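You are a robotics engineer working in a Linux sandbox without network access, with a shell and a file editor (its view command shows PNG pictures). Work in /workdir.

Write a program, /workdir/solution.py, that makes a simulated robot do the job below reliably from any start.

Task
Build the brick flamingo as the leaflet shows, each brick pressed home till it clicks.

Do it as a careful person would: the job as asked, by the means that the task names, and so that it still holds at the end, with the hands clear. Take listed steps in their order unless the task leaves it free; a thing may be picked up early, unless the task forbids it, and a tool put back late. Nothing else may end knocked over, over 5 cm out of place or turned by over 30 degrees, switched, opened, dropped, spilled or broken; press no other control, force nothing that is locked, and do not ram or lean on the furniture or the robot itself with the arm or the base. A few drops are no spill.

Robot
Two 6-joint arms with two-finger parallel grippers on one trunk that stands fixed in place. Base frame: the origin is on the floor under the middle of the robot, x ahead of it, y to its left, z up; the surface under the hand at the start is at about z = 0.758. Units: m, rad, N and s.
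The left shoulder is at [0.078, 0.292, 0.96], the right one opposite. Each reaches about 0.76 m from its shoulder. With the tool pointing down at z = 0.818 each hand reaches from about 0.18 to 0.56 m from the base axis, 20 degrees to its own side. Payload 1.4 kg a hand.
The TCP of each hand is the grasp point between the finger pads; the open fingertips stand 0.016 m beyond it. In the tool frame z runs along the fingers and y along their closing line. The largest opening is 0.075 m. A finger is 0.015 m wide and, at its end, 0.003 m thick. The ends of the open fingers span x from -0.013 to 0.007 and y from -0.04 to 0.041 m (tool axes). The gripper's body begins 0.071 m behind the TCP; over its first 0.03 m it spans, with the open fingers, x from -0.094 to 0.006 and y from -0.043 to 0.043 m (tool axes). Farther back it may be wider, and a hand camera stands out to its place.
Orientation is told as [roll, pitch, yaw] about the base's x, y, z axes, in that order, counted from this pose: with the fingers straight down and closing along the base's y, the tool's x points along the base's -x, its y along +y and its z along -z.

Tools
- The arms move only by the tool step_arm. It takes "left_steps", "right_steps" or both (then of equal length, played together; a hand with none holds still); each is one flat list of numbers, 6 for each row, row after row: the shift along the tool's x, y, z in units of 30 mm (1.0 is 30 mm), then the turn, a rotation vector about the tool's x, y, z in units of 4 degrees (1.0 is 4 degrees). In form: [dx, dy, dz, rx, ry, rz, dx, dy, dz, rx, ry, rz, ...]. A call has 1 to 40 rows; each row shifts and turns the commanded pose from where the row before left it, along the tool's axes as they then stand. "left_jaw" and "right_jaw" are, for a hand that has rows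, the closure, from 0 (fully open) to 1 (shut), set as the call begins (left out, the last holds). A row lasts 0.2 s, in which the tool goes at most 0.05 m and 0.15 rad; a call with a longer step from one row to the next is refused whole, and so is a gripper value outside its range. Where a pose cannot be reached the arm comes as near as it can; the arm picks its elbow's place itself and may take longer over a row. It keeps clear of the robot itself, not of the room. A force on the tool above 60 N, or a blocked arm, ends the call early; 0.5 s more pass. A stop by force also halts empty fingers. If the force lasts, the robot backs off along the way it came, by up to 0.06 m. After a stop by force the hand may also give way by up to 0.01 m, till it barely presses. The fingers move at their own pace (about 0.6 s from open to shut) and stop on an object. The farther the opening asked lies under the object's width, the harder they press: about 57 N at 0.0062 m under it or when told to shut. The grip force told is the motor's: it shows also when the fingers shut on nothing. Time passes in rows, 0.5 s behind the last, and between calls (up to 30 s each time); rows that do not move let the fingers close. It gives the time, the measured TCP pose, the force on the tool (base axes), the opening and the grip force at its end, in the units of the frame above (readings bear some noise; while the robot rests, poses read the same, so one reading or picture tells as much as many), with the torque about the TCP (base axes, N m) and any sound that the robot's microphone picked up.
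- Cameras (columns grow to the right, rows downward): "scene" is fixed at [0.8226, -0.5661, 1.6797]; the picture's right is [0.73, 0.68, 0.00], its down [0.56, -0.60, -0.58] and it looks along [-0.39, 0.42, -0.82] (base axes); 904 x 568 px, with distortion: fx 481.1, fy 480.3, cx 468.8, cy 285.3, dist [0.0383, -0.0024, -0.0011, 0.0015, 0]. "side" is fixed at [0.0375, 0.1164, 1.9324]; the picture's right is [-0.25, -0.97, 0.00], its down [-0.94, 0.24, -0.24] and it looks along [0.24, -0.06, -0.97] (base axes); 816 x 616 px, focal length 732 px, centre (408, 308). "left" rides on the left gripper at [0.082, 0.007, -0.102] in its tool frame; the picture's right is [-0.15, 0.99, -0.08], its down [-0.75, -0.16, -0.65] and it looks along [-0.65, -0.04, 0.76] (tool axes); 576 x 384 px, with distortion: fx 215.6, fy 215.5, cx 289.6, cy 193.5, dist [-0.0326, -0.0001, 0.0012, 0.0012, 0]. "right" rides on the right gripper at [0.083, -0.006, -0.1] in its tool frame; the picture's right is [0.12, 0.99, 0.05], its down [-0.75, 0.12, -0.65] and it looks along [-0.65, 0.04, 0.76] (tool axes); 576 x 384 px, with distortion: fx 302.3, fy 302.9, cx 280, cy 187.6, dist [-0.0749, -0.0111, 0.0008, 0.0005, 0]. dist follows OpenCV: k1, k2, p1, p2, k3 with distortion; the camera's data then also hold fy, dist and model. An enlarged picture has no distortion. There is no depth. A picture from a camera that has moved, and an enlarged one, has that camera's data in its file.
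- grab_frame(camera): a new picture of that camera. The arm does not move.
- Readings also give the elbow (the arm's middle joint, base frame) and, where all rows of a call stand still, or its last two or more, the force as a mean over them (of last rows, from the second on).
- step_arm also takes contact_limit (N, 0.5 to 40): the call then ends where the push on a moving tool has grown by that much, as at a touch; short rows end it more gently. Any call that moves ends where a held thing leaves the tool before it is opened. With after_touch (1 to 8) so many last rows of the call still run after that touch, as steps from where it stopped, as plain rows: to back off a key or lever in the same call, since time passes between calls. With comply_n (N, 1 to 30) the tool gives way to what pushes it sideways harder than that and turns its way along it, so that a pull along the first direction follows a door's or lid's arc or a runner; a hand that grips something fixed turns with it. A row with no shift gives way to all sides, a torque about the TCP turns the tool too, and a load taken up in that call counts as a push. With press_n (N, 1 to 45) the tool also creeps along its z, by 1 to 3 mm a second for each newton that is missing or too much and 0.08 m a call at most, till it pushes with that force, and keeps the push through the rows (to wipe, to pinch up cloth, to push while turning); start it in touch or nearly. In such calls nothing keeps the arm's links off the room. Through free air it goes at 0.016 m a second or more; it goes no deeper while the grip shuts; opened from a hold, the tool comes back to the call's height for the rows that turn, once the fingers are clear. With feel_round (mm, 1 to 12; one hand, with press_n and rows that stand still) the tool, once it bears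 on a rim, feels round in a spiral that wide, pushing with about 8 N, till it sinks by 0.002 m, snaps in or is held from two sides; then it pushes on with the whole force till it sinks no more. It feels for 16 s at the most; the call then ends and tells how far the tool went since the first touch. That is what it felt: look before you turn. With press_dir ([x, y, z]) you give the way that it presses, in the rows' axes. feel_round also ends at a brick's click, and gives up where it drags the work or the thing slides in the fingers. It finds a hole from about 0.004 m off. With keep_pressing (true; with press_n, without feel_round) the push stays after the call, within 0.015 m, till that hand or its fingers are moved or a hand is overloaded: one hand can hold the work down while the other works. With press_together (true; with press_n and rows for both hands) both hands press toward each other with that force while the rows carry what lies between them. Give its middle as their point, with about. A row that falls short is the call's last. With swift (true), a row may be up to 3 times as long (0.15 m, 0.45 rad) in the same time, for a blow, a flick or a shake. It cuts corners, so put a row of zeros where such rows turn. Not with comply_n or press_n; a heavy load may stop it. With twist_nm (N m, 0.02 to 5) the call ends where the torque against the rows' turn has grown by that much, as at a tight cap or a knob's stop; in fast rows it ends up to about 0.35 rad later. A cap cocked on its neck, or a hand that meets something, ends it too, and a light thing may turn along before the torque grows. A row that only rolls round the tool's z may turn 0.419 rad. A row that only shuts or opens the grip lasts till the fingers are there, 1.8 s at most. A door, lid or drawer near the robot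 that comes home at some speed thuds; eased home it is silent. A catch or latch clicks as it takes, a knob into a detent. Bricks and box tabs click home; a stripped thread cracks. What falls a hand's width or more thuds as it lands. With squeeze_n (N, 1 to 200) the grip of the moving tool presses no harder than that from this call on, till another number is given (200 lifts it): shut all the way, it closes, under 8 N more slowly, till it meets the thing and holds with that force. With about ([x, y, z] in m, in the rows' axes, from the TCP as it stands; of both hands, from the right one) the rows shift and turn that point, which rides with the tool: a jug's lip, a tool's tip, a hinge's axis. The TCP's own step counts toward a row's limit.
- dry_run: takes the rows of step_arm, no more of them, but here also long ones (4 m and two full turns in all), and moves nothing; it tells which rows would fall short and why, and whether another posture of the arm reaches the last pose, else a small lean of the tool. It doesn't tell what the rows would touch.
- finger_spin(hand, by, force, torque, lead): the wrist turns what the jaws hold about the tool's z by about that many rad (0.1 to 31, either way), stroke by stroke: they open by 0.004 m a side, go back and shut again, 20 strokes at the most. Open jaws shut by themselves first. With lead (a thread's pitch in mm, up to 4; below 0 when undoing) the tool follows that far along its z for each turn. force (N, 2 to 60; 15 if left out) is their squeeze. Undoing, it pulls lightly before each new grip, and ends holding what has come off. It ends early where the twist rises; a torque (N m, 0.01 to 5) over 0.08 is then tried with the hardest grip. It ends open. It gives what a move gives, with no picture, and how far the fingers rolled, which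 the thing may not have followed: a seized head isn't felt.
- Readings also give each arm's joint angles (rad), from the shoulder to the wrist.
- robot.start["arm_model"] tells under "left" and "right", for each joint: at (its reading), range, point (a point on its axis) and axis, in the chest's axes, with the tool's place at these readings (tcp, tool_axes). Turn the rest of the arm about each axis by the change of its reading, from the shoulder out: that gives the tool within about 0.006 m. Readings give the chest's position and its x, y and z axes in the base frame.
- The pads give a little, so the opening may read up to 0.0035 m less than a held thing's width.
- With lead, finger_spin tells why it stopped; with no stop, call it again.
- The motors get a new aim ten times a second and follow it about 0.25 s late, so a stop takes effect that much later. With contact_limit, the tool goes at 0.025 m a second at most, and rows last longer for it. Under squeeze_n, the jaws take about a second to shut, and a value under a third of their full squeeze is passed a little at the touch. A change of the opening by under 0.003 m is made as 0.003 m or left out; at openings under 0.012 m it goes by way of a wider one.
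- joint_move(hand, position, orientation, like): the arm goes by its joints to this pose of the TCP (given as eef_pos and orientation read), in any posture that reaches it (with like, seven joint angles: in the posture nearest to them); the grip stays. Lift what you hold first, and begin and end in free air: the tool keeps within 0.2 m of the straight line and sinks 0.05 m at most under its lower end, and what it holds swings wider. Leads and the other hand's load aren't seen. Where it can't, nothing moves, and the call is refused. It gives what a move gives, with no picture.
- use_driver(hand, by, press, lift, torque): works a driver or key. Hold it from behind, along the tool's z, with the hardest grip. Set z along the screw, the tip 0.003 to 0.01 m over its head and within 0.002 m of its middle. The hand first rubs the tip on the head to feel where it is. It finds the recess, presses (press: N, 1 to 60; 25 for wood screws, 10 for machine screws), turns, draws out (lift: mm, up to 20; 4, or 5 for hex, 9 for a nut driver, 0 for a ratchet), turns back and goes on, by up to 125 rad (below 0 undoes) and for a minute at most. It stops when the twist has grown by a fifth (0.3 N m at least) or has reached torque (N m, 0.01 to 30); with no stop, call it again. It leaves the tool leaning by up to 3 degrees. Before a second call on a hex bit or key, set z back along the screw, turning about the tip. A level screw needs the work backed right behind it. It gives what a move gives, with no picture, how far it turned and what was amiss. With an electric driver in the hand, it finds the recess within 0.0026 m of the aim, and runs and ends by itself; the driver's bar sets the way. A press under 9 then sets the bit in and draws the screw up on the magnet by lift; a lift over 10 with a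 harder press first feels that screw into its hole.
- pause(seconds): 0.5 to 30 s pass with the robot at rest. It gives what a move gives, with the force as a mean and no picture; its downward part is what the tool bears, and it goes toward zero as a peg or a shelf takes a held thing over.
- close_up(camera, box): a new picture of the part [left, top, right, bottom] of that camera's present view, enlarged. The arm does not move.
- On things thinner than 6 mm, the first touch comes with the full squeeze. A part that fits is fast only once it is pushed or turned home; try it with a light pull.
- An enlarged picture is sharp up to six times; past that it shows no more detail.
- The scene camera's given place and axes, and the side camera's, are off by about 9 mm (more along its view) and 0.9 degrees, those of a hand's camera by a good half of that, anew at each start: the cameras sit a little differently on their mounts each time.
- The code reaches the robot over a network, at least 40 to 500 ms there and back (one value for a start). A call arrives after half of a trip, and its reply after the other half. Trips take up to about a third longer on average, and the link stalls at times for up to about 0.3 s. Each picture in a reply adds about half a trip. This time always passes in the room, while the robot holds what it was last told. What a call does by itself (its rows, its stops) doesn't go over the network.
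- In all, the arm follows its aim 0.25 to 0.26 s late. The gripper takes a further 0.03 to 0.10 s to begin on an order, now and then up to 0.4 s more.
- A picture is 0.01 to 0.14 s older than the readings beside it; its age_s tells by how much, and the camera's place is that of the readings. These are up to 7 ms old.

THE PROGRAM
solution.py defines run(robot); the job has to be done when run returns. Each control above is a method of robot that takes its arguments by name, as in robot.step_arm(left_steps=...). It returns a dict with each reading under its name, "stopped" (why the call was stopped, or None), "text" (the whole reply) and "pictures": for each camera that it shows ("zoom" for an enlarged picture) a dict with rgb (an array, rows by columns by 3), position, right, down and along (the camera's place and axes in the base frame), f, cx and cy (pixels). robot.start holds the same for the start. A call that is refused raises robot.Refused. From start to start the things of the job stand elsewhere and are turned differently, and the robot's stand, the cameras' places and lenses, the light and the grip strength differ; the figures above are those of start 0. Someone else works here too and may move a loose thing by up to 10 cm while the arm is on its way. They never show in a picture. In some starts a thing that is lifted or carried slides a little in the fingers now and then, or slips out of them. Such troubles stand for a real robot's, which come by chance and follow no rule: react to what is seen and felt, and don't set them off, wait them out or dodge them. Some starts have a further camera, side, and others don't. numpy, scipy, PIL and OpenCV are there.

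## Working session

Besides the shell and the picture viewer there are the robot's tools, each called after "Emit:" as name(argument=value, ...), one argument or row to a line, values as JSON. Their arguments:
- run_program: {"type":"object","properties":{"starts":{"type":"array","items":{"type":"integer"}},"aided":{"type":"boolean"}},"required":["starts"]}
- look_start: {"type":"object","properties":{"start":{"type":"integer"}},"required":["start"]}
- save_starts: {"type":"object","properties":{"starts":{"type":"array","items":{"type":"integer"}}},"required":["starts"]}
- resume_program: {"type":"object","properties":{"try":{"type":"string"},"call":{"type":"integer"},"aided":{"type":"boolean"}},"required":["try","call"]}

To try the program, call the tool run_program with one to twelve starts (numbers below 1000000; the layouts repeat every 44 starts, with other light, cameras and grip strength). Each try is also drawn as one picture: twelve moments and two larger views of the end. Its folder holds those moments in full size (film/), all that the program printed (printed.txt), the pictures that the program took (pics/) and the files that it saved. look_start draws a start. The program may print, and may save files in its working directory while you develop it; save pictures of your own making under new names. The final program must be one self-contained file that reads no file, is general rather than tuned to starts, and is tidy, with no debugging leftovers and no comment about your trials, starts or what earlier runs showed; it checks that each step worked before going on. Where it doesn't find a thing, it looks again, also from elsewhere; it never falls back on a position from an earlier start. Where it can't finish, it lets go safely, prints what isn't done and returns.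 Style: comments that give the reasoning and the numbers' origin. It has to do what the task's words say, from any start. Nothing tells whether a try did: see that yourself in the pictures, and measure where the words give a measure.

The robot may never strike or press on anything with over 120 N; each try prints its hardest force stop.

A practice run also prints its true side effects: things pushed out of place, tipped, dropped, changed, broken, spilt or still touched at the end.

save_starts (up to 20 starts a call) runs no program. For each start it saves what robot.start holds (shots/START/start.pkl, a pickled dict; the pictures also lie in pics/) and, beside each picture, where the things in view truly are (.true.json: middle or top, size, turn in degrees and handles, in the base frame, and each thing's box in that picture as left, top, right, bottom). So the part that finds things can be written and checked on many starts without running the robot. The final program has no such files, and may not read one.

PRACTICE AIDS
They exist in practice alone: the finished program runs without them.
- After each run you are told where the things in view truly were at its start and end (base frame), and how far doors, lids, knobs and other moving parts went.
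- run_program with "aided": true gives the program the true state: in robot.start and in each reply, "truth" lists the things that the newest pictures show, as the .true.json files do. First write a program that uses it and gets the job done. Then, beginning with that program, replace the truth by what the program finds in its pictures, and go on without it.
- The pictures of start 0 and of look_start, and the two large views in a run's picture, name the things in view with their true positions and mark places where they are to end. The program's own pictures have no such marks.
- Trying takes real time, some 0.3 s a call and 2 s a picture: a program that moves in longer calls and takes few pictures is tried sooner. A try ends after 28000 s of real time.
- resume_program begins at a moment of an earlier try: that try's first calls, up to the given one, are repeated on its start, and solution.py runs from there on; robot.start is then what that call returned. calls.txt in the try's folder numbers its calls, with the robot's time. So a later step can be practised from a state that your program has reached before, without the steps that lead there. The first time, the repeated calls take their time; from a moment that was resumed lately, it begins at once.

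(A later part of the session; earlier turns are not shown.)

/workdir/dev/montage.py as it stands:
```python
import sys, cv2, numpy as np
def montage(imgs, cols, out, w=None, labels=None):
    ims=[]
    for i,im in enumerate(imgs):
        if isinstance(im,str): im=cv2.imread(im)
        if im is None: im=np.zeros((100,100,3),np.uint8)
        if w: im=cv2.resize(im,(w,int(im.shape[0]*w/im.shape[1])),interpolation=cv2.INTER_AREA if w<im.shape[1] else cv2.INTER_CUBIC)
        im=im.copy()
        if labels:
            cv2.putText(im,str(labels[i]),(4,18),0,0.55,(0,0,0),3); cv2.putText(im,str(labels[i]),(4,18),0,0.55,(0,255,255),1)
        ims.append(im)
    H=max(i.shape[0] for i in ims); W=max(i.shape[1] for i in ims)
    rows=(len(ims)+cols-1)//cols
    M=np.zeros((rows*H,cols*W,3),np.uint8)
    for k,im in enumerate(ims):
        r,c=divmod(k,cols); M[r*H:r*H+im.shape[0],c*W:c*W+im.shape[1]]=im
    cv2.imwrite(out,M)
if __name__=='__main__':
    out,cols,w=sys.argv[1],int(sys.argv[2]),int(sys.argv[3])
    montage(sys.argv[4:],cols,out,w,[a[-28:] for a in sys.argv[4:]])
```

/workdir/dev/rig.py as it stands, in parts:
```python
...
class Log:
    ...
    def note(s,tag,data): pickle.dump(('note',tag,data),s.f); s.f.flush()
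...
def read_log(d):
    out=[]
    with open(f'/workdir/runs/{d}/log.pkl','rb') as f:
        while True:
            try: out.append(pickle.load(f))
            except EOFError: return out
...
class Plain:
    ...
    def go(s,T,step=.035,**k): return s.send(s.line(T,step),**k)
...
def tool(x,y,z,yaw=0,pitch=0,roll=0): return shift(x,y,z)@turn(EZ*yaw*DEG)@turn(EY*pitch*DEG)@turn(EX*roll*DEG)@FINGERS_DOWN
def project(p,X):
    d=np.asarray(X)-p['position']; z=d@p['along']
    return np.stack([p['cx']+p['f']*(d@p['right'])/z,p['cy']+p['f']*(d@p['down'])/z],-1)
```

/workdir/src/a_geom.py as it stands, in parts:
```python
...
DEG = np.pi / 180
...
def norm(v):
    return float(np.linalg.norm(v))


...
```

Emit:
run_program(
  starts=[0,9,11],
  aided=true,
)

```text
start 0: the program ran to its end; ended at 220 s after 151 calls; force stops 0; side effects: none; picture: runs/006_start0/film.png
truly, at the start (base frame, m): light blue base plate middle [0.419, -0.063, 0.763], turned -77.0 degrees; light green two-by-two building plate middle [0.338, -0.468, 0.768], turned 69.0 degrees; orange round brick middle [0.29, -0.113, 0.769], turned 7.0 degrees; orange round brick middle [0.248, 0.252, 0.769], turned 111.0 degrees; orange round brick middle [0.457, -0.567, 0.769], turned -8.0 degrees; orange round brick middle [0.415, 0.226, 0.774], turned -77.0 degrees; pink two-by-six brick middle [0.486, 0.236, 0.774], turned 86.0 degrees; pink two-by-four brick middle [0.405, -0.463, 0.774], turned 133.0 degrees; white two-by-two sloped brick middle [0.443, -0.395, 0.774], turned 20.0 degrees; pink round brick middle [0.394, 0.407, 0.769], turned 7.0 degrees; red two-by-two sloped brick middle [0.541, -0.565, 0.769], turned -75.0 degrees; pink round brick middle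 [0.307, -0.185, 0.769], turned 50.0 degrees; pink two-by-three brick middle [0.22, -0.383, 0.769], turned 170.0 degrees; white one-by-two brick middle [0.326, 0.151, 0.774], turned 165.0 degrees; black two-by-two sloped brick middle [0.29, -0.009, 0.769], turned -156.0 degrees; pink two-by-two building plate middle [0.392, 0.172, 0.768], turned 155.0 degrees
truly, at the end (base frame, m): light blue base plate middle [0.419, -0.063, 0.763], turned -77.0 degrees; light green two-by-two building plate middle [0.338, -0.468, 0.768], turned 69.0 degrees; orange round brick middle [0.29, -0.113, 0.769], turned 7.0 degrees; orange round brick middle [0.248, 0.252, 0.769], turned 111.0 degrees; orange round brick middle [0.457, -0.567, 0.769], turned -8.0 degrees; orange round brick middle [0.415, 0.226, 0.774], turned -77.0 degrees; pink two-by-six brick middle [0.486, 0.236, 0.774], turned 86.0 degrees; pink two-by-four brick middle [0.405, -0.463, 0.774], turned 133.0 degrees; white two-by-two sloped brick middle [0.443, -0.395, 0.774], turned 20.0 degrees; pink round brick middle [0.394, 0.407, 0.769], turned 7.0 degrees; red two-by-two sloped brick middle [0.541, -0.565, 0.769], turned -75.0 degrees; pink round brick middle [0.307, -0.185, 0.769], turned 50.0 degrees; pink two-by-three brick middle [0.22, -0.383, 0.769], turned 170.0 degrees; white one-by-two brick middle [0.326, 0.151, 0.774], turned 165.0 degrees; black two-by-two sloped brick middle [0.29, -0.009, 0.769], turned -156.0 degrees; pink two-by-two building plate middle [0.392, 0.172, 0.768], turned 155.0 degrees
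76 -2.04  2.57  0.41 -0.17 -0.01] [ -5.96 -12.56   8.77  -5.05   3.82   5.5 ]
right [-0.82  0.88 -4.98 -0.56  0.41 -0.13] [ 5.32 12.56  0.52 -2.94 -7.36 -5.74]
right [ 0.69  1.03 -1.84 -0.23  0.46  0.28] [  0.65  13.6  -10.34   5.7    2.63   3.44]
right [-0.7   0.78  2.3  -0.19 -0.56 -0.29] [  6.02 -11.01   6.9   -5.59 -10.43  -8.58]
right [-0.59 -0.96  2.14  0.65 -0.6  -0.67] [ -3.19 -20.33  22.81 -18.79   3.15  -9.1 ]
right [ 1.02 -0.57  2.98  0.56 -0.33  0.11] [ -3.67 -11.19   6.05  -6.52   4.07   5.53]
right [ 0.39 -0.85 -6.17 -0.26  0.75 -0.82] [-5.4  17.97 -6.32  2.8   6.68 -9.16]
right [ 0.49  0.36 -5.05 -0.99  0.42  0.66] [  6.39  19.91 -12.04   7.63 -12.75   7.66]
right [-0.22 -1.36 -3.99 -0.2   0.8  -0.61] [-3.88 12.26 -2.88  2.48  1.86 -7.63]
right [-0.13 -0.51 -2.43 -0.3   0.67  0.17] [ -1.96  11.95 -10.15  11.53   3.51   3.99]
dither 0.02 0.7 1 7 [ 0.07  0.38  1.93  0.03 -0.29 -0.07] [ 1.7  -6.27  1.27 -0.   -2.45 -2.59] [-0.4, -0.8, -0.1]
dither 0.02 0.7 1 7 [-0.48 -0.48 -0.05 -0.2   0.04 -0.02] [ 0.77 -0.17  0.62  1.79 -2.75 -0.73] [2.9, 1.8, 0.5]
dither 0.02 0.85 1 15 [-0.4  -0.47 -0.61 -0.22 -0.08 -0.21] [ 1.17 -0.34  3.35 -2.74 -4.48 -4.33] [1.0, 0.1, 0.0]
dither 0.02 0.85 1 15 [-0.69 -0.31  1.45 -0.02 -0.28 -0.12] [ 1.42 -8.22  6.65 -2.89 -3.24 -3.23] [-1.7, -1.3, 0.2]
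dither 0.015 0.7 2 12 [-0.16 -1.22 -0.11 -0.22 -0.08 -0.21] [-0.84 -1.72  3.35 -1.16 -4.26 -2.32] [-4.6, -3.1, -0.2]
dither 0.015 0.7 2 12 [ 0.82  0.15  0.88 -0.14 -0.26 -0.24] [ 1.08 -0.7  -2.38 -0.34 -4.89 -4.72] [0.2, 0.2, 0.3]
ramp 0.03 [ -3.83 -10.82   5.8   -5.33  -7.27  -7.82] [-4.2, -1.3, -1.5]
ramp 0.015 [ 5.96  2.83 -7.79  4.78  1.42  2.67] [-0.9, 0.1, -0.6]
ramp 0 [ 7.6  15.09 -2.26  3.31  3.53  5.23] [3.7, 2.5, -0.2]
ramp -0.015 [ 2.63 12.99 -4.69  4.    8.07  5.9 ] [3.6, 2.6, -0.9]
ramp -0.03 [ 5.4  14.97 -4.4   2.03  3.32  1.73] [3.4, 1.6, -0.7]
ramp -0.025 [ 2.55  9.48  3.05 -4.73 -1.44 -1.42] [1.9, 0.9, -1.4]
ramp -0.02 [  0.15   3.25  10.28 -11.91  -4.76  -5.22] [1.0, 0.3, 0.4]
ramp -0.015 [-2.81 -0.96  5.8  -3.23 -6.58 -4.75] [1.7, 0.4, -0.9]
ramp -0.01 [-6.26 -5.32 11.68 -3.62 -7.55 -7.6 ] [-2.7, -1.4, -1.0]
ramp -0.005 [ -5.64 -10.04   8.83  -3.47  -7.88  -5.69] [-3.0, -1.5, -0.6]
ramp 0 [ -6.01 -15.99  13.95  -9.03 -11.44 -11.5 ] [-1.6, -2.6, 0.1]
ramp 0.015 [ -5.86 -14.8   11.91 -12.92  -7.26  -7.63] [-4.2, -3.2, -1.1]
ramp 0.03 [ -4.02 -12.57  12.04  -9.94 -11.12 -10.67] [-3.5, -2.5, -0.6]
ramp 0 [ 5.57 15.54 -1.85 -1.68  5.33  4.74] [0.4, 1.2, 0.4]

start 9: the program ran to its end; ended at 148 s after 151 calls; force stops 0; side effects: none; picture: runs/006_start9/film.png
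truly, at the start (base frame, m): light blue base plate middle [0.412, 0.054, 0.767], turned -94.0 degrees; light green two-by-two building plate middle [0.375, 0.296, 0.772], turned 152.0 degrees; orange round brick middle [0.329, 0.317, 0.778], turned -146.0 degrees; orange round brick middle [0.238, 0.269, 0.773], turned 121.0 degrees; orange round brick middle [0.281, -0.427, 0.773], turned 144.0 degrees; orange round brick middle [0.481, -0.064, 0.773], turned -72.0 degrees; pink two-by-six brick middle [0.451, 0.268, 0.778], turned 105.0 degrees; pink two-by-four brick middle [0.462, -0.314, 0.778], turned 180.0 degrees; white two-by-two sloped brick middle [0.532, 0.346, 0.773], turned -149.0 degrees; pink round brick middle [0.241, 0.473, 0.773], turned -93.0 degrees; red two-by-two sloped brick middle [0.386, -0.234, 0.778], turned -90.0 degrees; pink round brick middle [0.463, -0.138, 0.778], turned 24.0 degrees; pink two-by-three brick middle [0.32, -0.062, 0.773], turned -2.0 degrees; white one-by-two brick middle [0.357, 0.227, 0.778], turned 79.0 degrees; black two-by-two sloped brick middle [0.259, 0.083, 0.773], turned 175.0 degrees; pink two-by-two building plate middle [0.262, -0.006, 0.767], turned 39.0 degrees
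truly, at the end (base frame, m): light blue base plate middle [0.412, 0.054, 0.767], turned -94.0 degrees; light green two-by-two building plate middle [0.375, 0.296, 0.772], turned 152.0 degrees; orange round brick middle [0.329, 0.317, 0.778], turned -146.0 degrees; orange round brick middle [0.238, 0.269, 0.773], turned 121.0 degrees; orange round brick middle [0.281, -0.427, 0.773], turned 144.0 degrees; orange round brick middle [0.481, -0.064, 0.773], turned -72.0 degrees; pink two-by-six brick middle [0.451, 0.268, 0.778], turned 105.0 degrees; pink two-by-four brick middle [0.462, -0.314, 0.778], turned 180.0 degrees; white two-by-two sloped brick middle [0.532, 0.346, 0.773], turned -149.0 degrees; pink round brick middle [0.241, 0.473, 0.773], turned -93.0 degrees; red two-by-two sloped brick middle [0.386, -0.234, 0.778], turned -90.0 degrees; pink round brick middle [0.463, -0.138, 0.778], turned 24.0 degrees; pink two-by-three brick middle [0.32, -0.062, 0.773], turned -2.0 degrees; white one-by-two brick middle [0.357, 0.227, 0.778], turned 79.0 degrees; black two-by-two sloped brick middle [0.259, 0.083, 0.773], turned 175.0 degrees; pink two-by-two building plate middle [0.262, -0.006, 0.767], turned 39.0 degrees
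.72  0.64 -0.52  0.7 ] [  2.83 -18.54  17.87 -12.18   5.13   8.39]
right [ 1.86  1.6  -5.48 -0.71  0.12 -0.35] [  4.25  19.8  -10.95  -2.67 -11.13  -8.23]
right [ 2.46 -2.3   4.08 -0.16 -0.83 -0.28] [ -3.11 -10.67   1.22   0.16 -10.94   1.64]
right [ 2.17  0.41  4.92  0.93 -0.21  0.32] [-5.17 -9.33 -1.29 -3.63 10.71  9.17]
right [ 2.12 -2.31 -5.52 -0.97  0.3  -1.06] [ -3.56  19.87 -10.44   7.21 -10.65 -12.54]
right [-1.04 -2.69  1.21 -0.28 -0.34 -0.62] [  0.78 -14.48  22.45  -8.51  -9.18 -10.55]
right [-0.54 -0.73 -5.7  -1.16  0.44  0.42] [  3.45  19.28 -11.98  13.18  -9.44   6.97]
right [ 1.98 -0.32 -0.98  0.22  0.14  0.28] [-5.25  6.39 -5.9  -0.69  7.49  8.29]
right [ 0.99  0.73 -2.34 -0.32  0.68  0.31] [ -3.26  16.04 -16.28  11.7    8.31   5.53]
right [-0.8  -0.12  2.3   0.12 -0.83 -0.6 ] [  4.42 -17.64  21.21 -18.06 -12.72 -11.24]
dither 0.02 0.7 1 7 [-0.73 -1.32  0.61 -0.18  0.15 -0.17] [-0.9  -2.51  1.82  4.52 -0.74 -1.95] [-3.1, -2.3, 0.1]
dither 0.02 0.7 1 7 [ 0.69 -0.54 -0.23 -0.12  0.14 -0.28] [-2.13  3.99 -5.81  4.74 -0.31 -2.79] [-1.4, -1.1, 0.4]
dither 0.02 0.85 1 15 [-0.37 -0.73 -0.8  -0.18  0.15 -0.28] [-0.56  1.85  0.23  1.5  -1.07 -4.27] [-0.7, -0.4, 0.2]
dither 0.02 0.85 1 15 [-1.04 -1.03 -1.36 -0.27  0.28 -0.26] [-0.16  2.43  1.55  2.36 -0.75 -4.38] [-0.6, -0.7, -0.5]
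dither 0.015 0.7 2 12 [ 0.05  0.19  1.28  0.01 -0.12 -0.21] [ 0.65 -2.23 -1.4   1.65 -1.87 -4.06] [1.6, 0.9, 1.1]
dither 0.015 0.7 2 12 [-0.68 -1.07  0.32 -0.18  0.15 -0.28] [-0.63 -1.27  0.94  3.9  -1.13 -4.2 ] [-1.7, -1.1, 0.7]
ramp 0.03 [ -4.64 -15.24  11.63  -6.22  -6.5  -11.55] [-3.9, -4.5, -0.2]
ramp 0.015 [ 3.6  -0.87 -3.96  5.29  5.73  2.68] [0.8, 1.1, 1.4]
ramp 0 [ 2.36 12.64 -1.33  5.1   9.11  8.02] [2.9, 3.7, 0.2]
ramp -0.015 [  3.95  21.03 -10.33  13.18   9.24   7.8 ] [4.0, 3.6, -0.4]
ramp -0.03 [ 2.67 17.43 -3.76  8.28  7.5   6.71] [3.7, 3.5, -0.8]
ramp -0.025 [ 0.43 12.19  1.61  4.99  3.3   0.15] [-0.2, -0.3, -1.0]
ramp -0.02 [-2.5   7.8   5.15  2.4  -1.18 -2.81] [-0.6, 0.1, -0.1]
ramp -0.015 [-4.94  3.19  2.89  1.18 -5.34 -8.66] [3.0, 0.5, -0.6]
ramp -0.01 [-5.75 -1.89  5.05  1.18 -7.35 -9.74] [-2.5, -2.4, 0.5]
ramp -0.005 [ -4.74  -7.8    5.71  -3.21  -8.41 -12.29] [-3.3, -3.0, -1.1]
ramp 0 [ -2.44 -10.83   9.03  -6.26 -13.59 -10.46] [-2.0, -2.0, -0.9]
ramp 0.015 [ -4.03 -10.4    5.72  -0.72  -8.21  -7.31] [-5.6, -5.2, -1.0]
ramp 0.03 [ -3.07 -11.38   6.01  -2.02 -11.45 -13.91] [-3.5, -2.9, -0.8]
ramp 0 [ 3.15 17.72 -7.46  8.14  6.84  4.45] [-0.4, 0.3, 0.3]

start 11: the program ran to its end; ended at 196 s after 151 calls; force stops 0; side effects: none; picture: runs/006_start11/film.png
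truly, at the start (base frame, m): light blue base plate middle [0.422, 0.031, 0.768], turned -104.0 degrees; light green two-by-two building plate middle [0.485, 0.271, 0.773], turned -110.0 degrees; orange round brick middle [0.469, 0.209, 0.779], turned 24.0 degrees; orange round brick middle [0.419, 0.329, 0.779], turned 116.0 degrees; orange round brick middle [0.444, -0.55, 0.774], turned -170.0 degrees; orange round brick middle [0.323, -0.021, 0.774], turned -179.0 degrees; pink two-by-six brick middle [0.307, 0.19, 0.774], turned 68.0 degrees; pink two-by-four brick middle [0.539, -0.322, 0.774], turned 72.0 degrees; white two-by-two sloped brick middle [0.299, -0.33, 0.779], turned -1.0 degrees; pink round brick middle [0.488, 0.133, 0.774], turned 46.0 degrees; red two-by-two sloped brick middle [0.578, 0.358, 0.779], turned 18.0 degrees; pink round brick middle [0.36, -0.101, 0.774], turned -86.0 degrees; pink two-by-three brick middle [0.372, -0.332, 0.779], turned 68.0 degrees; white one-by-two brick middle [0.346, 0.324, 0.774], turned 167.0 degrees; black two-by-two sloped brick middle [0.313, 0.074, 0.774], turned -19.0 degrees; pink two-by-two building plate middle [0.248, -0.326, 0.768], turned 104.0 degrees
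truly, at the end (base frame, m): light blue base plate middle [0.422, 0.031, 0.768], turned -104.0 degrees; light green two-by-two building plate middle [0.485, 0.271, 0.773], turned -110.0 degrees; orange round brick middle [0.469, 0.209, 0.779], turned 24.0 degrees; orange round brick middle [0.419, 0.329, 0.779], turned 116.0 degrees; orange round brick middle [0.444, -0.55, 0.774], turned -170.0 degrees; orange round brick middle [0.323, -0.021, 0.774], turned -179.0 degrees; pink two-by-six brick middle [0.307, 0.19, 0.774], turned 68.0 degrees; pink two-by-four brick middle [0.539, -0.322, 0.774], turned 72.0 degrees; white two-by-two sloped brick middle [0.299, -0.33, 0.779], turned -1.0 degrees; pink round brick middle [0.488, 0.133, 0.774], turned 46.0 degrees; red two-by-two sloped brick middle [0.578, 0.358, 0.779], turned 18.0 degrees; pink round brick middle [0.36, -0.101, 0.774], turned -86.0 degrees; pink two-by-three brick middle [0.372, -0.332, 0.779], turned 68.0 degrees; white one-by-two brick middle [0.346, 0.324, 0.774], turned 167.0 degrees; black two-by-two sloped brick middle [0.313, 0.074, 0.774], turned -19.0 degrees; pink two-by-two building plate middle [0.248, -0.326, 0.768], turned 104.0 degrees
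180.35  322.75 -238.43   74.55  210.47]
right [ 12.48  -5.02 -11.18   1.79   1.63   9.22] [-44.12  72.86 -71.24  23.86 100.26 184.94]
right [ 16.99 -12.57  -6.84   2.15   1.63   9.5 ] [-95.03  33.57 -12.26 -26.72 167.7  205.46]
right [14.   -1.92 -1.5   2.87  0.16  9.36] [-44.59  50.94 -72.31  46.06 110.54 188.53]
right [15.41 -4.76 -1.06  3.24  0.46  8.99] [-44.3   24.96 -41.57  20.79  78.3  194.65]
right [ 18.59  -2.74 -11.45   1.67   1.4   10.15] [ -35.18  151.13 -209.5   139.7    77.93  214.61]
right [14.98 -4.86 -9.99  2.31  2.05  8.93] [-56.33  75.28 -84.95  72.25 106.02 200.41]
right [10.47 -5.01 -8.23  1.91  1.8   9.61] [-53.21  44.54 -41.44  31.02 132.02 185.88]
right [13.41 -7.12 -9.15  1.86  1.66 10.23] [-68.26  40.52 -22.99   0.25 149.85 201.85]
dither 0.02 0.7 1 7 [17.92 -5.94 -4.47  2.56  0.55  9.54] [-49.64  27.16 -29.76  11.31  68.89 210.94] [-2.0, -1.1, -0.9]
dither 0.02 0.7 1 7 [16.41 -5.14 -3.36  2.57  0.73  9.8 ] [-46.12  25.84 -32.53  18.13  70.82 211.88] [-0.8, -0.7, 0.7]
dither 0.02 0.85 1 15 [16.45 -4.14 -3.64  2.57  0.67  9.67] [-43.71  28.58 -36.63  18.28  69.58 207.36] [-2.2, -1.9, 0.7]
dither 0.02 0.85 1 15 [16.91 -4.67 -3.15  2.57  0.72  9.51] [-45.28  29.29 -39.96  21.6   70.01 206.08] [-0.4, -2.1, 0.8]
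dither 0.015 0.7 2 12 [16.92 -3.83 -3.72  2.68  0.65  9.56] [-43.99  29.81 -38.52  17.09  70.93 205.38] [2.4, 2.4, 0.2]
dither 0.015 0.7 2 12 [16.52 -4.78 -9.12  2.33  1.25  9.61] [-45.67  44.74 -41.98  18.4   71.94 208.19] [1.6, 1.0, -1.7]
ramp 0.03 [-52.83  15.23 -16.33  12.7   61.95 205.82] [-3.3, -3.2, -0.9]
ramp 0.015 [-44.38  31.36 -34.12  25.5   71.77 214.65] [-0.6, -0.9, 0.4]
ramp 0 [-42.23  44.72 -47.38  31.85  75.54 216.01] [1.3, 1.0, -1.1]
ramp -0.015 [-42.75  59.41 -61.62  30.95  81.17 211.2 ] [2.2, 2.3, -0.4]
ramp -0.03 [-44.    65.97 -65.06  23.88  84.28 209.59] [5.2, 4.2, -0.2]
ramp -0.025 [-47.5   59.05 -52.68  16.46  80.56 205.58] [4.1, 2.6, -0.2]
ramp -0.02 [-48.64  56.25 -52.07  20.75  76.37 200.88] [0.9, -0.2, -1.8]
ramp -0.015 [-52.11  50.11 -45.13  17.57  72.24 198.73] [2.7, 1.0, -1.2]
ramp -0.01 [-52.06  46.31 -42.36  17.63  71.88 199.26] [-1.5, -1.8, -0.9]
ramp -0.005 [-50.64  40.23 -34.73   9.59  70.75 200.5 ] [-1.3, -1.9, -0.6]
ramp 0 [-50.24  37.68 -37.45  14.28  70.54 202.74] [0.6, 0.2, -0.8]
ramp 0.015 [-50.81  21.55 -20.66   7.86  61.31 201.68] [-2.7, -3.0, -1.1]
ramp 0.03 [-51.42  13.   -23.26  13.03  60.45 200.92] [0.2, 0.0, 0.1]
ramp 0 [-36.37  41.07 -46.33  19.95  73.07 210.76] [1.6, 1.8, 0.3]
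```

```bash
cd /workdir; ls -l --time-style=full-iso runs/*/solution.py runs/*/film.png | cut -c30-; cat runs/*6_start0/printed.txt | cut -c1-150
```

```text
706 1970-01-01 00:00:00.000000000 +0000 runs/002_start0/film.png
570 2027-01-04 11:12:41.465275263 +0000 runs/002_start0/solution.py
011 1970-01-01 00:00:00.000000000 +0000 runs/005_start0/film.png
420 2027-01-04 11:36:25.287275059 +0000 runs/005_start0/solution.py
982 1970-01-01 00:00:00.000000000 +0000 runs/006_start0/film.png
324 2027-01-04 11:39:08.854230232 +0000 runs/006_start0/solution.py
012 1970-01-01 00:00:00.000000000 +0000 runs/006_start11/film.png
324 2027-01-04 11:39:13.820424764 +0000 runs/006_start11/solution.py
418 1970-01-01 00:00:00.000000000 +0000 runs/006_start9/film.png
324 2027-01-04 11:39:20.272965399 +0000 runs/006_start9/solution.py
left [-0.61  5.04  2.73  0.49  0.1   0.82] [  4.62 -13.77   9.     8.95   8.66   7.49]
left [-0.09  1.81  3.51 -0.38  0.07 -0.42] [  3.88 -16.73  14.9   -6.99  -7.   -10.72]
left [ 0.19 -1.63 -4.51  0.52  0.2   0.35] [ -2.98  18.3  -11.53   4.04   5.22   7.95]
left [-3.46  4.5   2.04  0.52 -0.04  0.54] [ -1.25 -21.18  27.95  -1.25   9.66   8.29]
left [ 0.04  0.67 -5.71  1.17  0.35 -0.3 ] [ -3.35  19.88 -14.14  12.96  11.41  -6.21]
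left [ 1.24 -0.37 -3.73 -0.06  0.44 -0.35] [  4.95   9.7    0.03  -6.45 -10.57  -7.24]
left [-0.99  1.62  1.21 -0.75  0.2   0.66] [  4.49 -14.21  16.61  -8.93  -7.63  10.55]
left [ 0.38 -1.22 -2.3   0.44  0.36  0.32] [ -2.92  13.44 -13.34   8.19   5.33   7.02]
left [-0.55  0.38  4.1   0.15 -0.38  0.33] [ -3.12 -11.23   1.97   3.98   9.23   6.16]
left [ 2.07 -0.63  8.54 -1.09 -0.27 -0.38] [  4.84 -13.93  -8.99   1.75  -9.29 -10.55]
left [ -6.4    1.1  -11.73   1.33   1.67  -0.72] [ -5.89  23.08   1.23  10.37 -10.52  -4.55]
left [ 1.55 -3.89 -3.58  0.25 -0.52 -0.85] [ -6.1   16.18 -13.23  -7.96   7.41 -11.07]
left [ 2.78  2.09  5.66 -0.2  -0.59  0.75] [ 4.94 -8.93 -4.69  5.52  7.94  6.51]
left [-0.71  0.89 -6.92  1.23  0.42  0.47] [-4.35 19.54 -9.42  7.39 14.42  8.29]
dither 0.02 0.7 1 7 [ 0.53 -0.66  0.63  0.13 -0.21 -0.17] [-1.84  1.64 -5.33  2.84  3.89 -1.79] [-0.1, 0.0, 0.2]
dither 0.02 0.7 1 7 [-0.09  0.63  1.73  0.03  0.01  0.07] [ 0.79 -3.62 -0.8   4.81  0.38  0.43] [-2.0, 1.7, 0.3]
dither 0.02 0.85 1 15 [-0.82  1.48 -3.55  0.55  0.38 -0.03] [ 0.23  9.01 -0.71  3.22  2.1  -1.11] [-0.1, 0.5, -1.1]
dither 0.02 0.85 1 15 [-0.75  2.75 -4.39  0.63  0.57  0.11] [ 2.92  9.81  1.33  3.75  0.84 -1.12] [-1.2, 1.1, -1.7]
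dither 0.015 0.7 2 12 [-0.84  1.35 -3.85  0.55  0.38 -0.26] [-0.11  9.21  0.08  2.62  1.48 -4.74] [-0.8, 0.7, 0.3]
dither 0.015 0.7 2 12 [ 0.21  0.54 -3.75  0.4   0.24 -0.13] [ 0.34 10.78 -3.12  0.46  1.66 -2.86] [2.9, -3.4, -0.1]
ramp 0.03 [  0.48 -14.29   9.39  -1.88  -8.04 -15.57] [-3.7, 4.0, -0.5]
ramp 0.015 [ 9.75 -1.98 -1.38  3.45  2.81 -5.09] [2.4, -1.9, 0.0]
ramp 0 [5.37 8.44 4.95 2.14 8.5  4.33] [-4.3, 3.3, -1.5]
ramp -0.015 [ 6.65 12.12  2.55  0.03  9.5   7.76] [5.0, -3.7, -0.2]
ramp -0.03 [ 3.94 11.04 -2.93  5.19  7.94  5.63] [3.7, -3.7, 0.6]
ramp -0.025 [ 2.79  6.87  1.49 -0.45  3.45 -1.13] [-1.1, 0.3, -0.9]
ramp -0.02 [-1.27  2.2   5.91 -0.88 -0.57 -5.6 ] [2.8, -2.4, -0.4]
ramp -0.015 [-3.27 -0.8   6.66  0.1  -5.56 -7.12] [-3.6, 2.6, -1.4]
ramp -0.01 [-3.8  -6.45 12.87 -5.95 -6.58 -9.57] [-2.6, 2.1, -1.1]
ramp -0.005 [ -3.56  -9.69   6.09  -1.34  -6.01 -10.82] [-3.0, 2.9, -0.5]
ramp 0 [ -5.66 -13.55   9.26  -4.32  -7.72  -6.05] [-1.5, 1.6, 0.4]
ramp 0.015 [-4.11 -7.73  2.73  1.63 -7.93 -9.85] [-4.7, 3.2, -1.3]
ramp 0.03 [ -3.3  -13.69   8.66  -7.38  -6.89  -7.41] [-2.7, 2.1, 0.0]
ramp 0 [  4.29  14.97 -16.64   9.52   7.19   7.09] [-0.3, 0.4, 0.0]
right [ 0.57 -0.29  3.22  0.77 -0.28  0.18] [ -4.43 -13.08   9.2   -7.5    9.86   6.  ]
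right [ 1.72 -1.31 -2.52 -0.74  0.03 -0.87] [  0.26  13.18  -6.74   1.14 -13.83 -12.19]
right [ 2.16 -4.19  3.81  0.03 -0.95 -0.13] [ -7.18 -18.75  15.93 -10.04  -9.08   6.21]
right [-0.24  0.37 -4.4  -0.82  0.36  0.54] [ 5.44 15.18 -6.22  4.84 -9.35  6.28]
right [ 0.76 -2.04  2.57  0.41 -0.17 -0.01] [ -5.96 -12.56   8.77  -5.05   3.82   5.5 ]
right [-0.82  0.88 -4.98 -0.56  0.41 -0.13] [ 5.32 12.56  0.52 -2.94 -7.36 -5.74]
right [ 0.69  1.03 -1.84 -0.23  0.46  0.28] [  0.65  13.6  -10.34   5.7    2.63   3.44]
right [-0.7   0.78  2.3  -0.19 -0.56 -0.29] [  6.02 -11.01   6.9   -5.59 -10.43  -8.58]
right [-0.59 -0.96  2.14  0.65 -0.6  -0.67] [ -3.19 -20.33  22.81 -18.79   3.15  -9.1 ]
right [ 1.02 -0.57  2.98  0.56 -0.33  0.11] [ -3.67 -11.19   6.05  -6.52   4.07   5.53]
right [ 0.39 -0.85 -6.17 -0.26  0.75 -0.82] [-5.4  17.97 -6.32  2.8   6.68 -9.16]
right [ 0.49  0.36 -5.05 -0.99  0.42  0.66] [  6.39  19.91 -12.04   7.63 -12.75   7.66]
right [-0.22 -1.36 -3.99 -0.2   0.8  -0.61] [-3.88 12.26 -2.88  2.48  1.86 -7.63]
right [-0.13 -0.51 -2.43 -0.3   0.67  0.17] [ -1.96  11.95 -10.15  11.53   3.51   3.99]
dither 0.02 0.7 1 7 [ 0.07  0.38  1.93  0.03 -0.29 -0.07] [ 1.7  -6.27  1.27 -0.   -2.45 -2.59] [-0.4, -0.8, -0.1]
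dither 0.02 0.7 1 7 [-0.48 -0.48 -0.05 -0.2   0.04 -0.02] [ 0.77 -0.17  0.62  1.79 -2.75 -0.73] [2.9, 1.8, 0.5]
dither 0.02 0.85 1 15 [-0.4  -0.47 -0.61 -0.22 -0.08 -0.21] [ 1.17 -0.34  3.35 -2.74 -4.48 -4.33] [1.0, 0.1, 0.0]
dither 0.02 0.85 1 15 [-0.69 -0.31  1.45 -0.02 -0.28 -0.12] [ 1.42 -8.22  6.65 -2.89 -3.24 -3.23] [-1.7, -1.3, 0.2]
dither 0.015 0.7 2 12 [-0.16 -1.22 -0.11 -0.22 -0.08 -0.21] [-0.84 -1.72  3.35 -1.16 -4.26 -2.32] [-4.6, -3.1, -0.2]
dither 0.015 0.7 2 12 [ 0.82  0.15  0.88 -0.14 -0.26 -0.24] [ 1.08 -0.7  -2.38 -0.34 -4.89 -4.72] [0.2, 0.2, 0.3]
ramp 0.03 [ -3.83 -10.82   5.8   -5.33  -7.27  -7.82] [-4.2, -1.3, -1.5]
ramp 0.015 [ 5.96  2.83 -7.79  4.78  1.42  2.67] [-0.9, 0.1, -0.6]
ramp 0 [ 7.6  15.09 -2.26  3.31  3.53  5.23] [3.7, 2.5, -0.2]
ramp -0.015 [ 2.63 12.99 -4.69  4.    8.07  5.9 ] [3.6, 2.6, -0.9]
ramp -0.03 [ 5.4  14.97 -4.4   2.03  3.32  1.73] [3.4, 1.6, -0.7]
ramp -0.025 [ 2.55  9.48  3.05 -4.73 -1.44 -1.42] [1.9, 0.9, -1.4]
ramp -0.02 [  0.15   3.25  10.28 -11.91  -4.76  -5.22] [1.0, 0.3, 0.4]
ramp -0.015 [-2.81 -0.96  5.8  -3.23 -6.58 -4.75] [1.7, 0.4, -0.9]
ramp -0.01 [-6.26 -5.32 11.68 -3.62 -7.55 -7.6 ] [-2.7, -1.4, -1.0]
ramp -0.005 [ -5.64 -10.04   8.83  -3.47  -7.88  -5.69] [-3.0, -1.5, -0.6]
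ramp 0 [ -6.01 -15.99  13.95  -9.03 -11.44 -11.5 ] [-1.6, -2.6, 0.1]
ramp 0.015 [ -5.86 -14.8   11.91 -12.92  -7.26  -7.63] [-4.2, -3.2, -1.1]
ramp 0.03 [ -4.02 -12.57  12.04  -9.94 -11.12 -10.67] [-3.5, -2.5, -0.6]
ramp 0 [ 5.57 15.54 -1.85 -1.68  5.33  4.74] [0.4, 1.2, 0.4]
```

```bash
cd /workdir && cat > /tmp/a.py <<'EOF'
import sys; sys.path.insert(0,'dev')
from rig import *
from montage import montage
L=read_log('006_start11')
std=set(L[0][2].keys())
for i,(n,k,r) in enumerate(L):
    if n=='step_arm':
        ex={a:b for a,b in r.items() if a not in std and 'allow' not in a}
        if r['stopped'] or ex: print(i,r['stopped'],ex,r['right_eef_pos'],r['left_eef_pos'],r['right_joint angles'])
print(L[1][2]['text'])
ims=[]
for d in ['006_start0','006_start9']:
    L=read_log(d)
    z=[r['pictures']['zoom']['rgb'][...,::-1] for n,k,r in L if n=='close_up']
    ims+=z[-3:]+z[0:3]
montage(ims,3,'view/m1.jpg')
EOF
python3 /tmp/a.py
```

```text
7 None {'left hand out of reach, approached as far as the arm can': 'row 2 (row 2: the arm would meet the other arm; short by 0.009 m and 0.035 rad)'} [0.3114, -0.1226, 0.9768] [0.3858, 0.0419, 0.9183] [0.536, 0.265, 0.0, 1.534, 1.33, 1.56, 0.536]
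81 None {'right hand out of reach, approached as far as the arm can': 'row 9 (row 9: the arm would meet the other arm; short by 0.005 m and 0.07 rad)'} [0.3831, 0.0402, 0.9221] [0.2554, 0.1647, 0.9728] [0.869, 0.819, 0.0, 0.897, 1.236, 1.822, 0.354]
148 None {'left_mean force': [-0.52, -0.83, 1.35], 'right_mean force': [3.7, 1.74, -0.84]} [0.3604, -0.1152, 0.829] [0.3049, 0.0702, 0.9128] [0.639, 0.513, 0.0, 1.789, 0.84, 1.524, -1.087]
time_s: 3.8
left_eef_pos: [0.4094, 0.0687, 0.8726]
left_orientation: [0.113, -0.489, -1.71]
left_wrist_force: [-0.9, 0.9, -0.1]
left_ft_torque: [0.11, 0.02, 0.11]
left_finger_gap: 0.075
left_gripper_force: 0.1
left_joint angles: [0.515, 0.424, 0.0, 1.754, 0.658, 1.168, -1.103]
left_elbow: [0.172, 0.237, 1.2011]
right_eef_pos: [0.3114, -0.1226, 0.9768]
right_orientation: [0.016, -0.005, 0.0]
right_wrist_force: [0.1, -0.5, 1.2]
right_ft_torque: [0.0, -0.01, 0.02]
right_finger_gap: 0.075
right_gripper_force: 0.0
right_joint angles: [0.536, 0.265, 0.0, 1.534, 1.33, 1.56, 0.536]
right_elbow: [0.137, -0.254, 1.215]
left joints allow a turn about the tool's z of: [0.873, -3.316]
chest position: [0.0001, -0.0, 0.96]
chest axes: [[1.0, 0.0, 0.0], [0.0, 1.0, 0.0], [0.0, 0.0, 1.0]]
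```

View /workdir/view/m1.jpg

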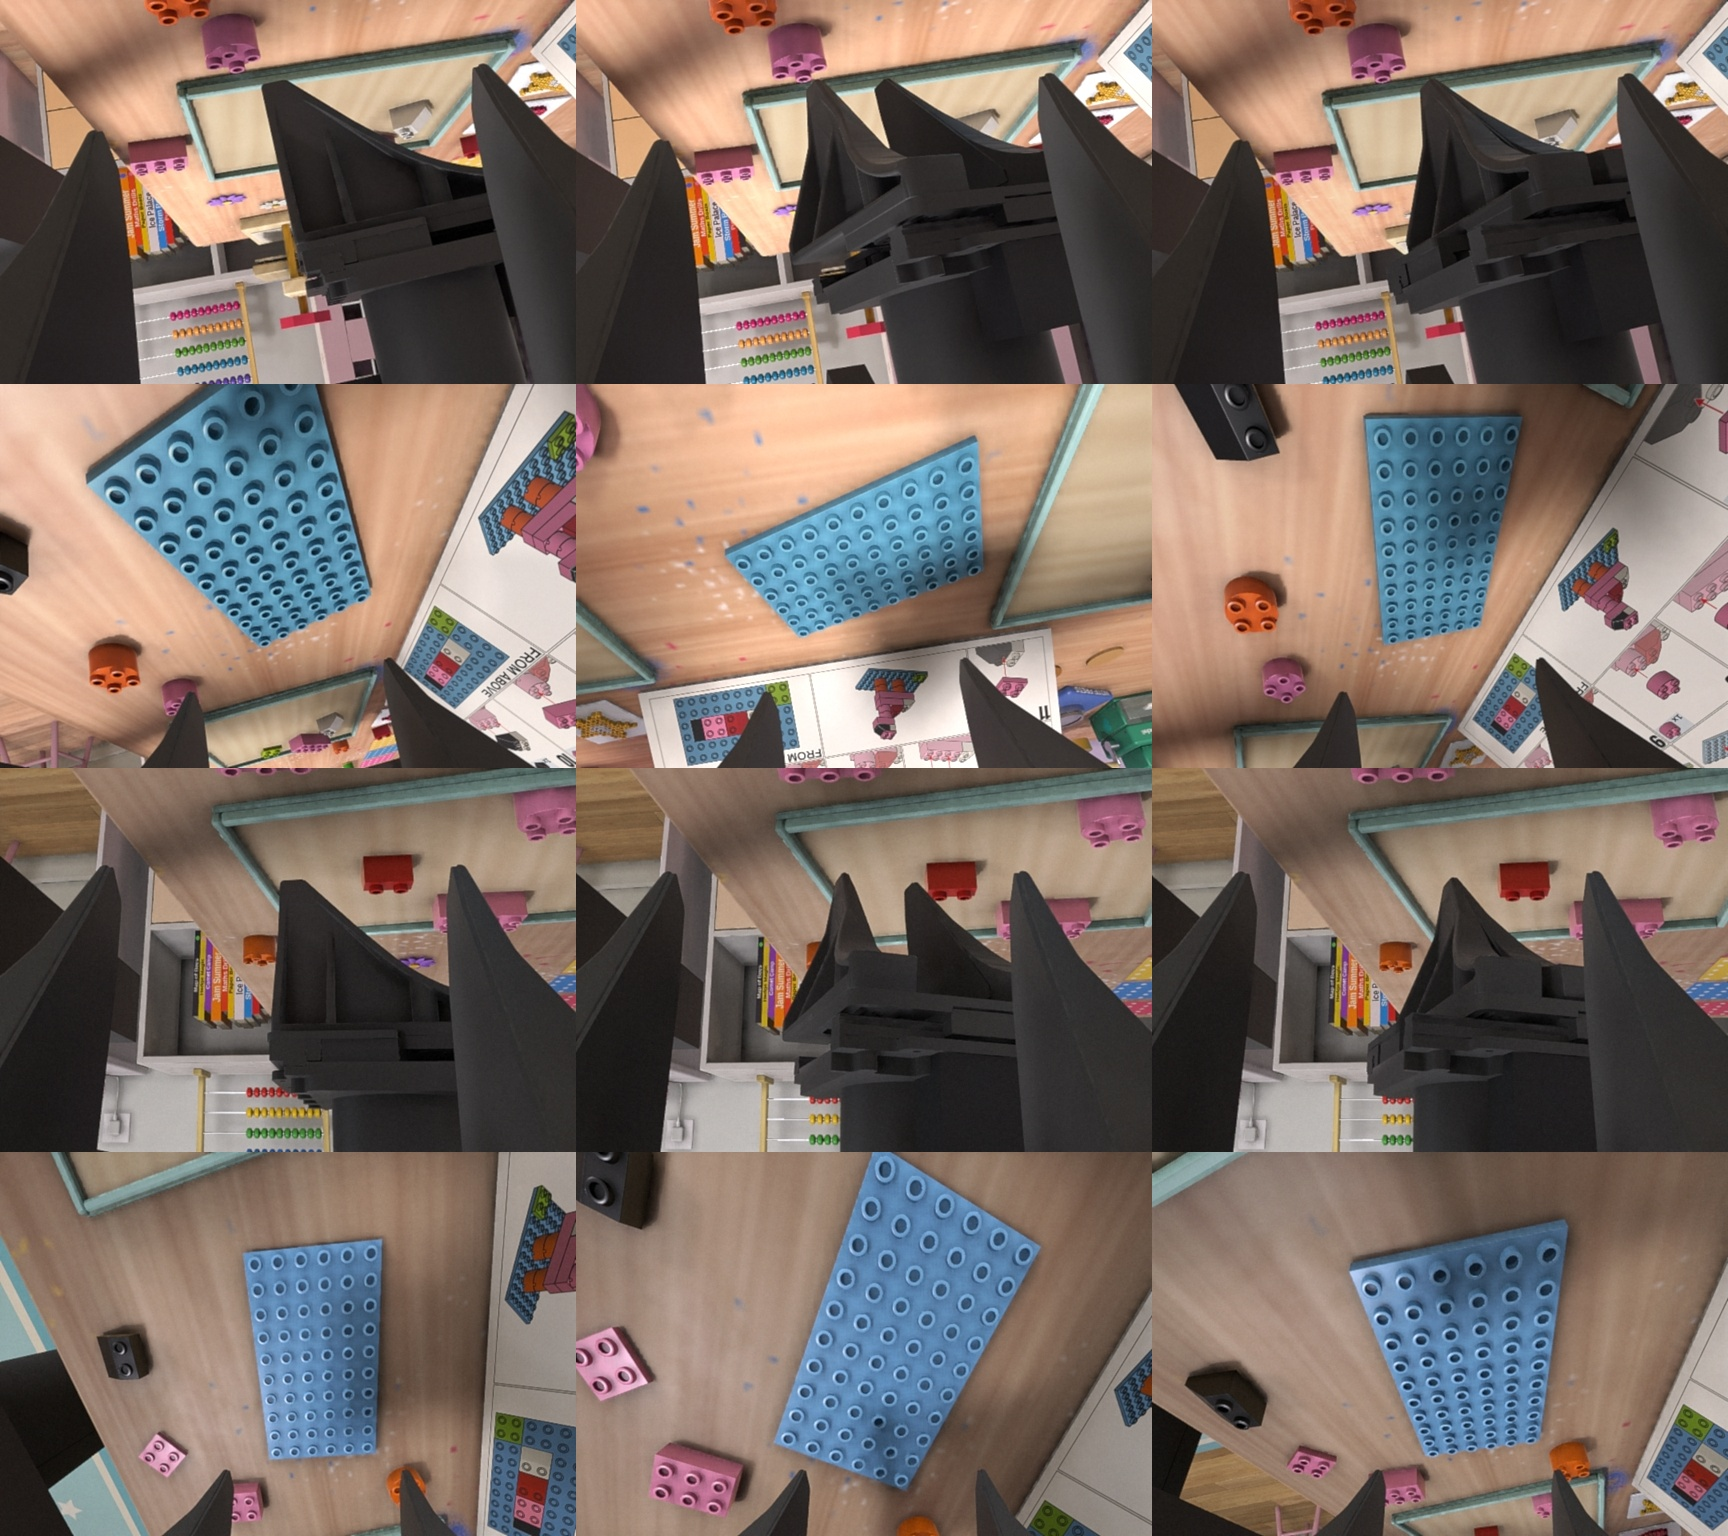

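```bash
cd /workdir && cat > solution.py <<'EOF'
import sys; sys.path.insert(0,'/workdir/dev')
from rig import *
def run(robot):
    robot=Log(robot)
    arms={h:Plain(robot,h) for h in('left','right')}
    arms['left'].go(tool(.25,.5,.98,30)); arms['right'].go(tool(.25,-.5,.98,-30))
    truth=robot.start['truth']
    for t in truth[1:]:
        c=np.array(t['centre']); h='left' if c[1]>0 else 'right'; A=arms[h]
        d=c-A.kin.base; r=norm(d[:2])
        if r>.47 or r<.2: continue
        az=np.arctan2(d[1],d[0])/DEG
        home=A.C.copy()
        A.go(tool(c[0],c[1],c[2]+.06,az),step=.045)
        p=robot.close_up(camera=h,box=[0,0,576,384])['pictures']['zoom']
        u=project(p,c); w=p['f']*(.26+t['size'][0]*2.5)
        robot.note('brick',t)
        robot.close_up(camera=h,box=[float(u[0]-w),float(u[1]-w/1.5),float(u[0]+w),float(u[1]+w/1.5)])
        if abs(c[1])<.15: A.go(home,step=.045)
EOF
```

```text
(no output)
```

Emit:
run_program(
  starts=[9,25],
  aided=true,
)

```text
start 9: the program ran to its end; ended at 31 s after 42 calls; force stops 0; side effects: none; picture: runs/007_start9/film.png
truly, at the start (base frame, m): light blue base plate middle [0.412, 0.054, 0.767], turned -94.0 degrees; light green two-by-two building plate middle [0.375, 0.296, 0.772], turned 152.0 degrees; orange round brick middle [0.329, 0.317, 0.778], turned -146.0 degrees; orange round brick middle [0.238, 0.269, 0.773], turned 121.0 degrees; orange round brick middle [0.281, -0.427, 0.773], turned 144.0 degrees; orange round brick middle [0.481, -0.064, 0.773], turned -72.0 degrees; pink two-by-six brick middle [0.451, 0.268, 0.778], turned 105.0 degrees; pink two-by-four brick middle [0.462, -0.314, 0.778], turned 180.0 degrees; white two-by-two sloped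 brick middle [0.532, 0.346, 0.773], turned -149.0 degrees; pink round brick middle [0.241, 0.473, 0.773], turned -93.0 degrees; red two-by-two sloped brick middle [0.386, -0.234, 0.778], turned -90.0 degrees; pink round brick middle [0.463, -0.138, 0.778], turned 24.0 degrees; pink two-by-three brick middle [0.32, -0.062, 0.773], turned -2.0 degrees; white one-by-two brick middle [0.357, 0.227, 0.778], turned 79.0 degrees; black two-by-two sloped brick middle [0.259, 0.083, 0.773], turned 175.0 degrees; pink two-by-two building plate middle [0.262, -0.006, 0.767], turned 39.0 degrees
truly, at the end (base frame, m): light blue base plate middle [0.412, 0.054, 0.767], turned -94.0 degrees; light green two-by-two building plate middle [0.375, 0.296, 0.772], turned 152.0 degrees; orange round brick middle [0.329, 0.317, 0.778], turned -146.0 degrees; orange round brick middle [0.238, 0.269, 0.773], turned 121.0 degrees; orange round brick middle [0.281, -0.427, 0.773], turned 144.0 degrees; orange round brick middle [0.481, -0.064, 0.773], turned -72.0 degrees; pink two-by-six brick middle [0.451, 0.268, 0.778], turned 105.0 degrees; pink two-by-four brick middle [0.462, -0.314, 0.778], turned 180.0 degrees; white two-by-two sloped brick middle [0.532, 0.346, 0.773], turned -149.0 degrees; pink round brick middle [0.241, 0.473, 0.773], turned -93.0 degrees; red two-by-two sloped brick middle [0.386, -0.234, 0.778], turned -90.0 degrees; pink round brick middle [0.463, -0.138, 0.778], turned 24.0 degrees; pink two-by-three brick middle [0.32, -0.062, 0.773], turned -2.0 degrees; white one-by-two brick middle [0.357, 0.227, 0.778], turned 79.0 degrees; black two-by-two sloped brick middle [0.259, 0.083, 0.773], turned 175.0 degrees; pink two-by-two building plate middle [0.262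, -0.006, 0.767], turned 39.0 degrees

start 25: the program ran to its end; ended at 43 s after 42 calls; force stops 0; side effects: none; picture: runs/007_start25/film.png
truly, at the start (base frame, m): light blue base plate middle [0.402, -0.026, 0.76], turned -100.0 degrees; light green two-by-two building plate middle [0.44, 0.188, 0.765], turned -119.0 degrees; orange round brick middle [0.267, 0.062, 0.767], turned 67.0 degrees; orange round brick middle [0.548, 0.23, 0.772], turned 163.0 degrees; orange round brick middle [0.272, -0.018, 0.767], turned -13.0 degrees; orange round brick middle [0.257, -0.099, 0.767], turned -169.0 degrees; pink two-by-six brick middle [0.44, 0.467, 0.767], turned 40.0 degrees; pink two-by-four brick middle [0.429, -0.359, 0.772], turned 120.0 degrees; white two-by-two sloped brick middle [0.333, 0.067, 0.767], turned 92.0 degrees; pink round brick middle [0.374, 0.259, 0.772], turned 140.0 degrees; red two-by-two sloped brick middle [0.503, -0.364, 0.769], turned 106.0 degrees; pink round brick middle [0.203, -0.296, 0.767], turned -41.0 degrees; pink two-by-three brick middle [0.385, -0.414, 0.772], turned -94.0 degrees; white one-by-two brick middle [0.345, -0.16, 0.767], turned -173.0 degrees; black two-by-two sloped brick middle [0.499, -0.122, 0.767], turned -111.0 degrees; pink two-by-two building plate middle [0.217, -0.519, 0.76], turned 62.0 degrees
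truly, at the end (base frame, m): light blue base plate middle [0.402, -0.026, 0.76], turned -100.0 degrees; light green two-by-two building plate middle [0.44, 0.188, 0.765], turned -119.0 degrees; orange round brick middle [0.267, 0.062, 0.767], turned 67.0 degrees; orange round brick middle [0.548, 0.23, 0.772], turned 163.0 degrees; orange round brick middle [0.272, -0.018, 0.767], turned -13.0 degrees; orange round brick middle [0.257, -0.099, 0.767], turned -169.0 degrees; pink two-by-six brick middle [0.44, 0.467, 0.767], turned 40.0 degrees; pink two-by-four brick middle [0.429, -0.359, 0.772], turned 120.0 degrees; white two-by-two sloped brick middle [0.333, 0.067, 0.767], turned 92.0 degrees; pink round brick middle [0.374, 0.259, 0.772], turned 140.0 degrees; red two-by-two sloped brick middle [0.503, -0.364, 0.769], turned 106.0 degrees; pink round brick middle [0.203, -0.296, 0.767], turned -41.0 degrees; pink two-by-three brick middle [0.385, -0.414, 0.772], turned -94.0 degrees; white one-by-two brick middle [0.345, -0.16, 0.767], turned -173.0 degrees; black two-by-two sloped brick middle [0.499, -0.122, 0.767], turned -111.0 degrees; pink two-by-two building plate middle [0.217, -0.519, 0.76], turned 62.0 degrees
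```

```bash
cd /workdir && cat > /tmp/a.py <<'EOF'
import sys; sys.path.insert(0,'dev')
from rig import *
from montage import montage
ims=[]
for d in ['007_start9','007_start25']:
    L=read_log(d)
    seen=set()
    for i,(n,k,r) in enumerate(L):
        if n=='note' and r['name'] not in seen and i+1<len(L):
            seen.add(r['name']); ims.append(L[i+1][2]['pictures']['zoom']['rgb'][:,96:480,::-1])
montage(ims[:20],5,'view/m1.jpg')
print(L[4][2]['text'],L[4][2]['pictures']['zoom']['f'],L[0][2]['pictures']['left']['f'],L[0][2]['pictures']['right']['f'])
EOF
python3 /tmp/a.py
```

```text
0.82 times; it has an f, cx and cy of its own 183.3 222.7 226.0
```

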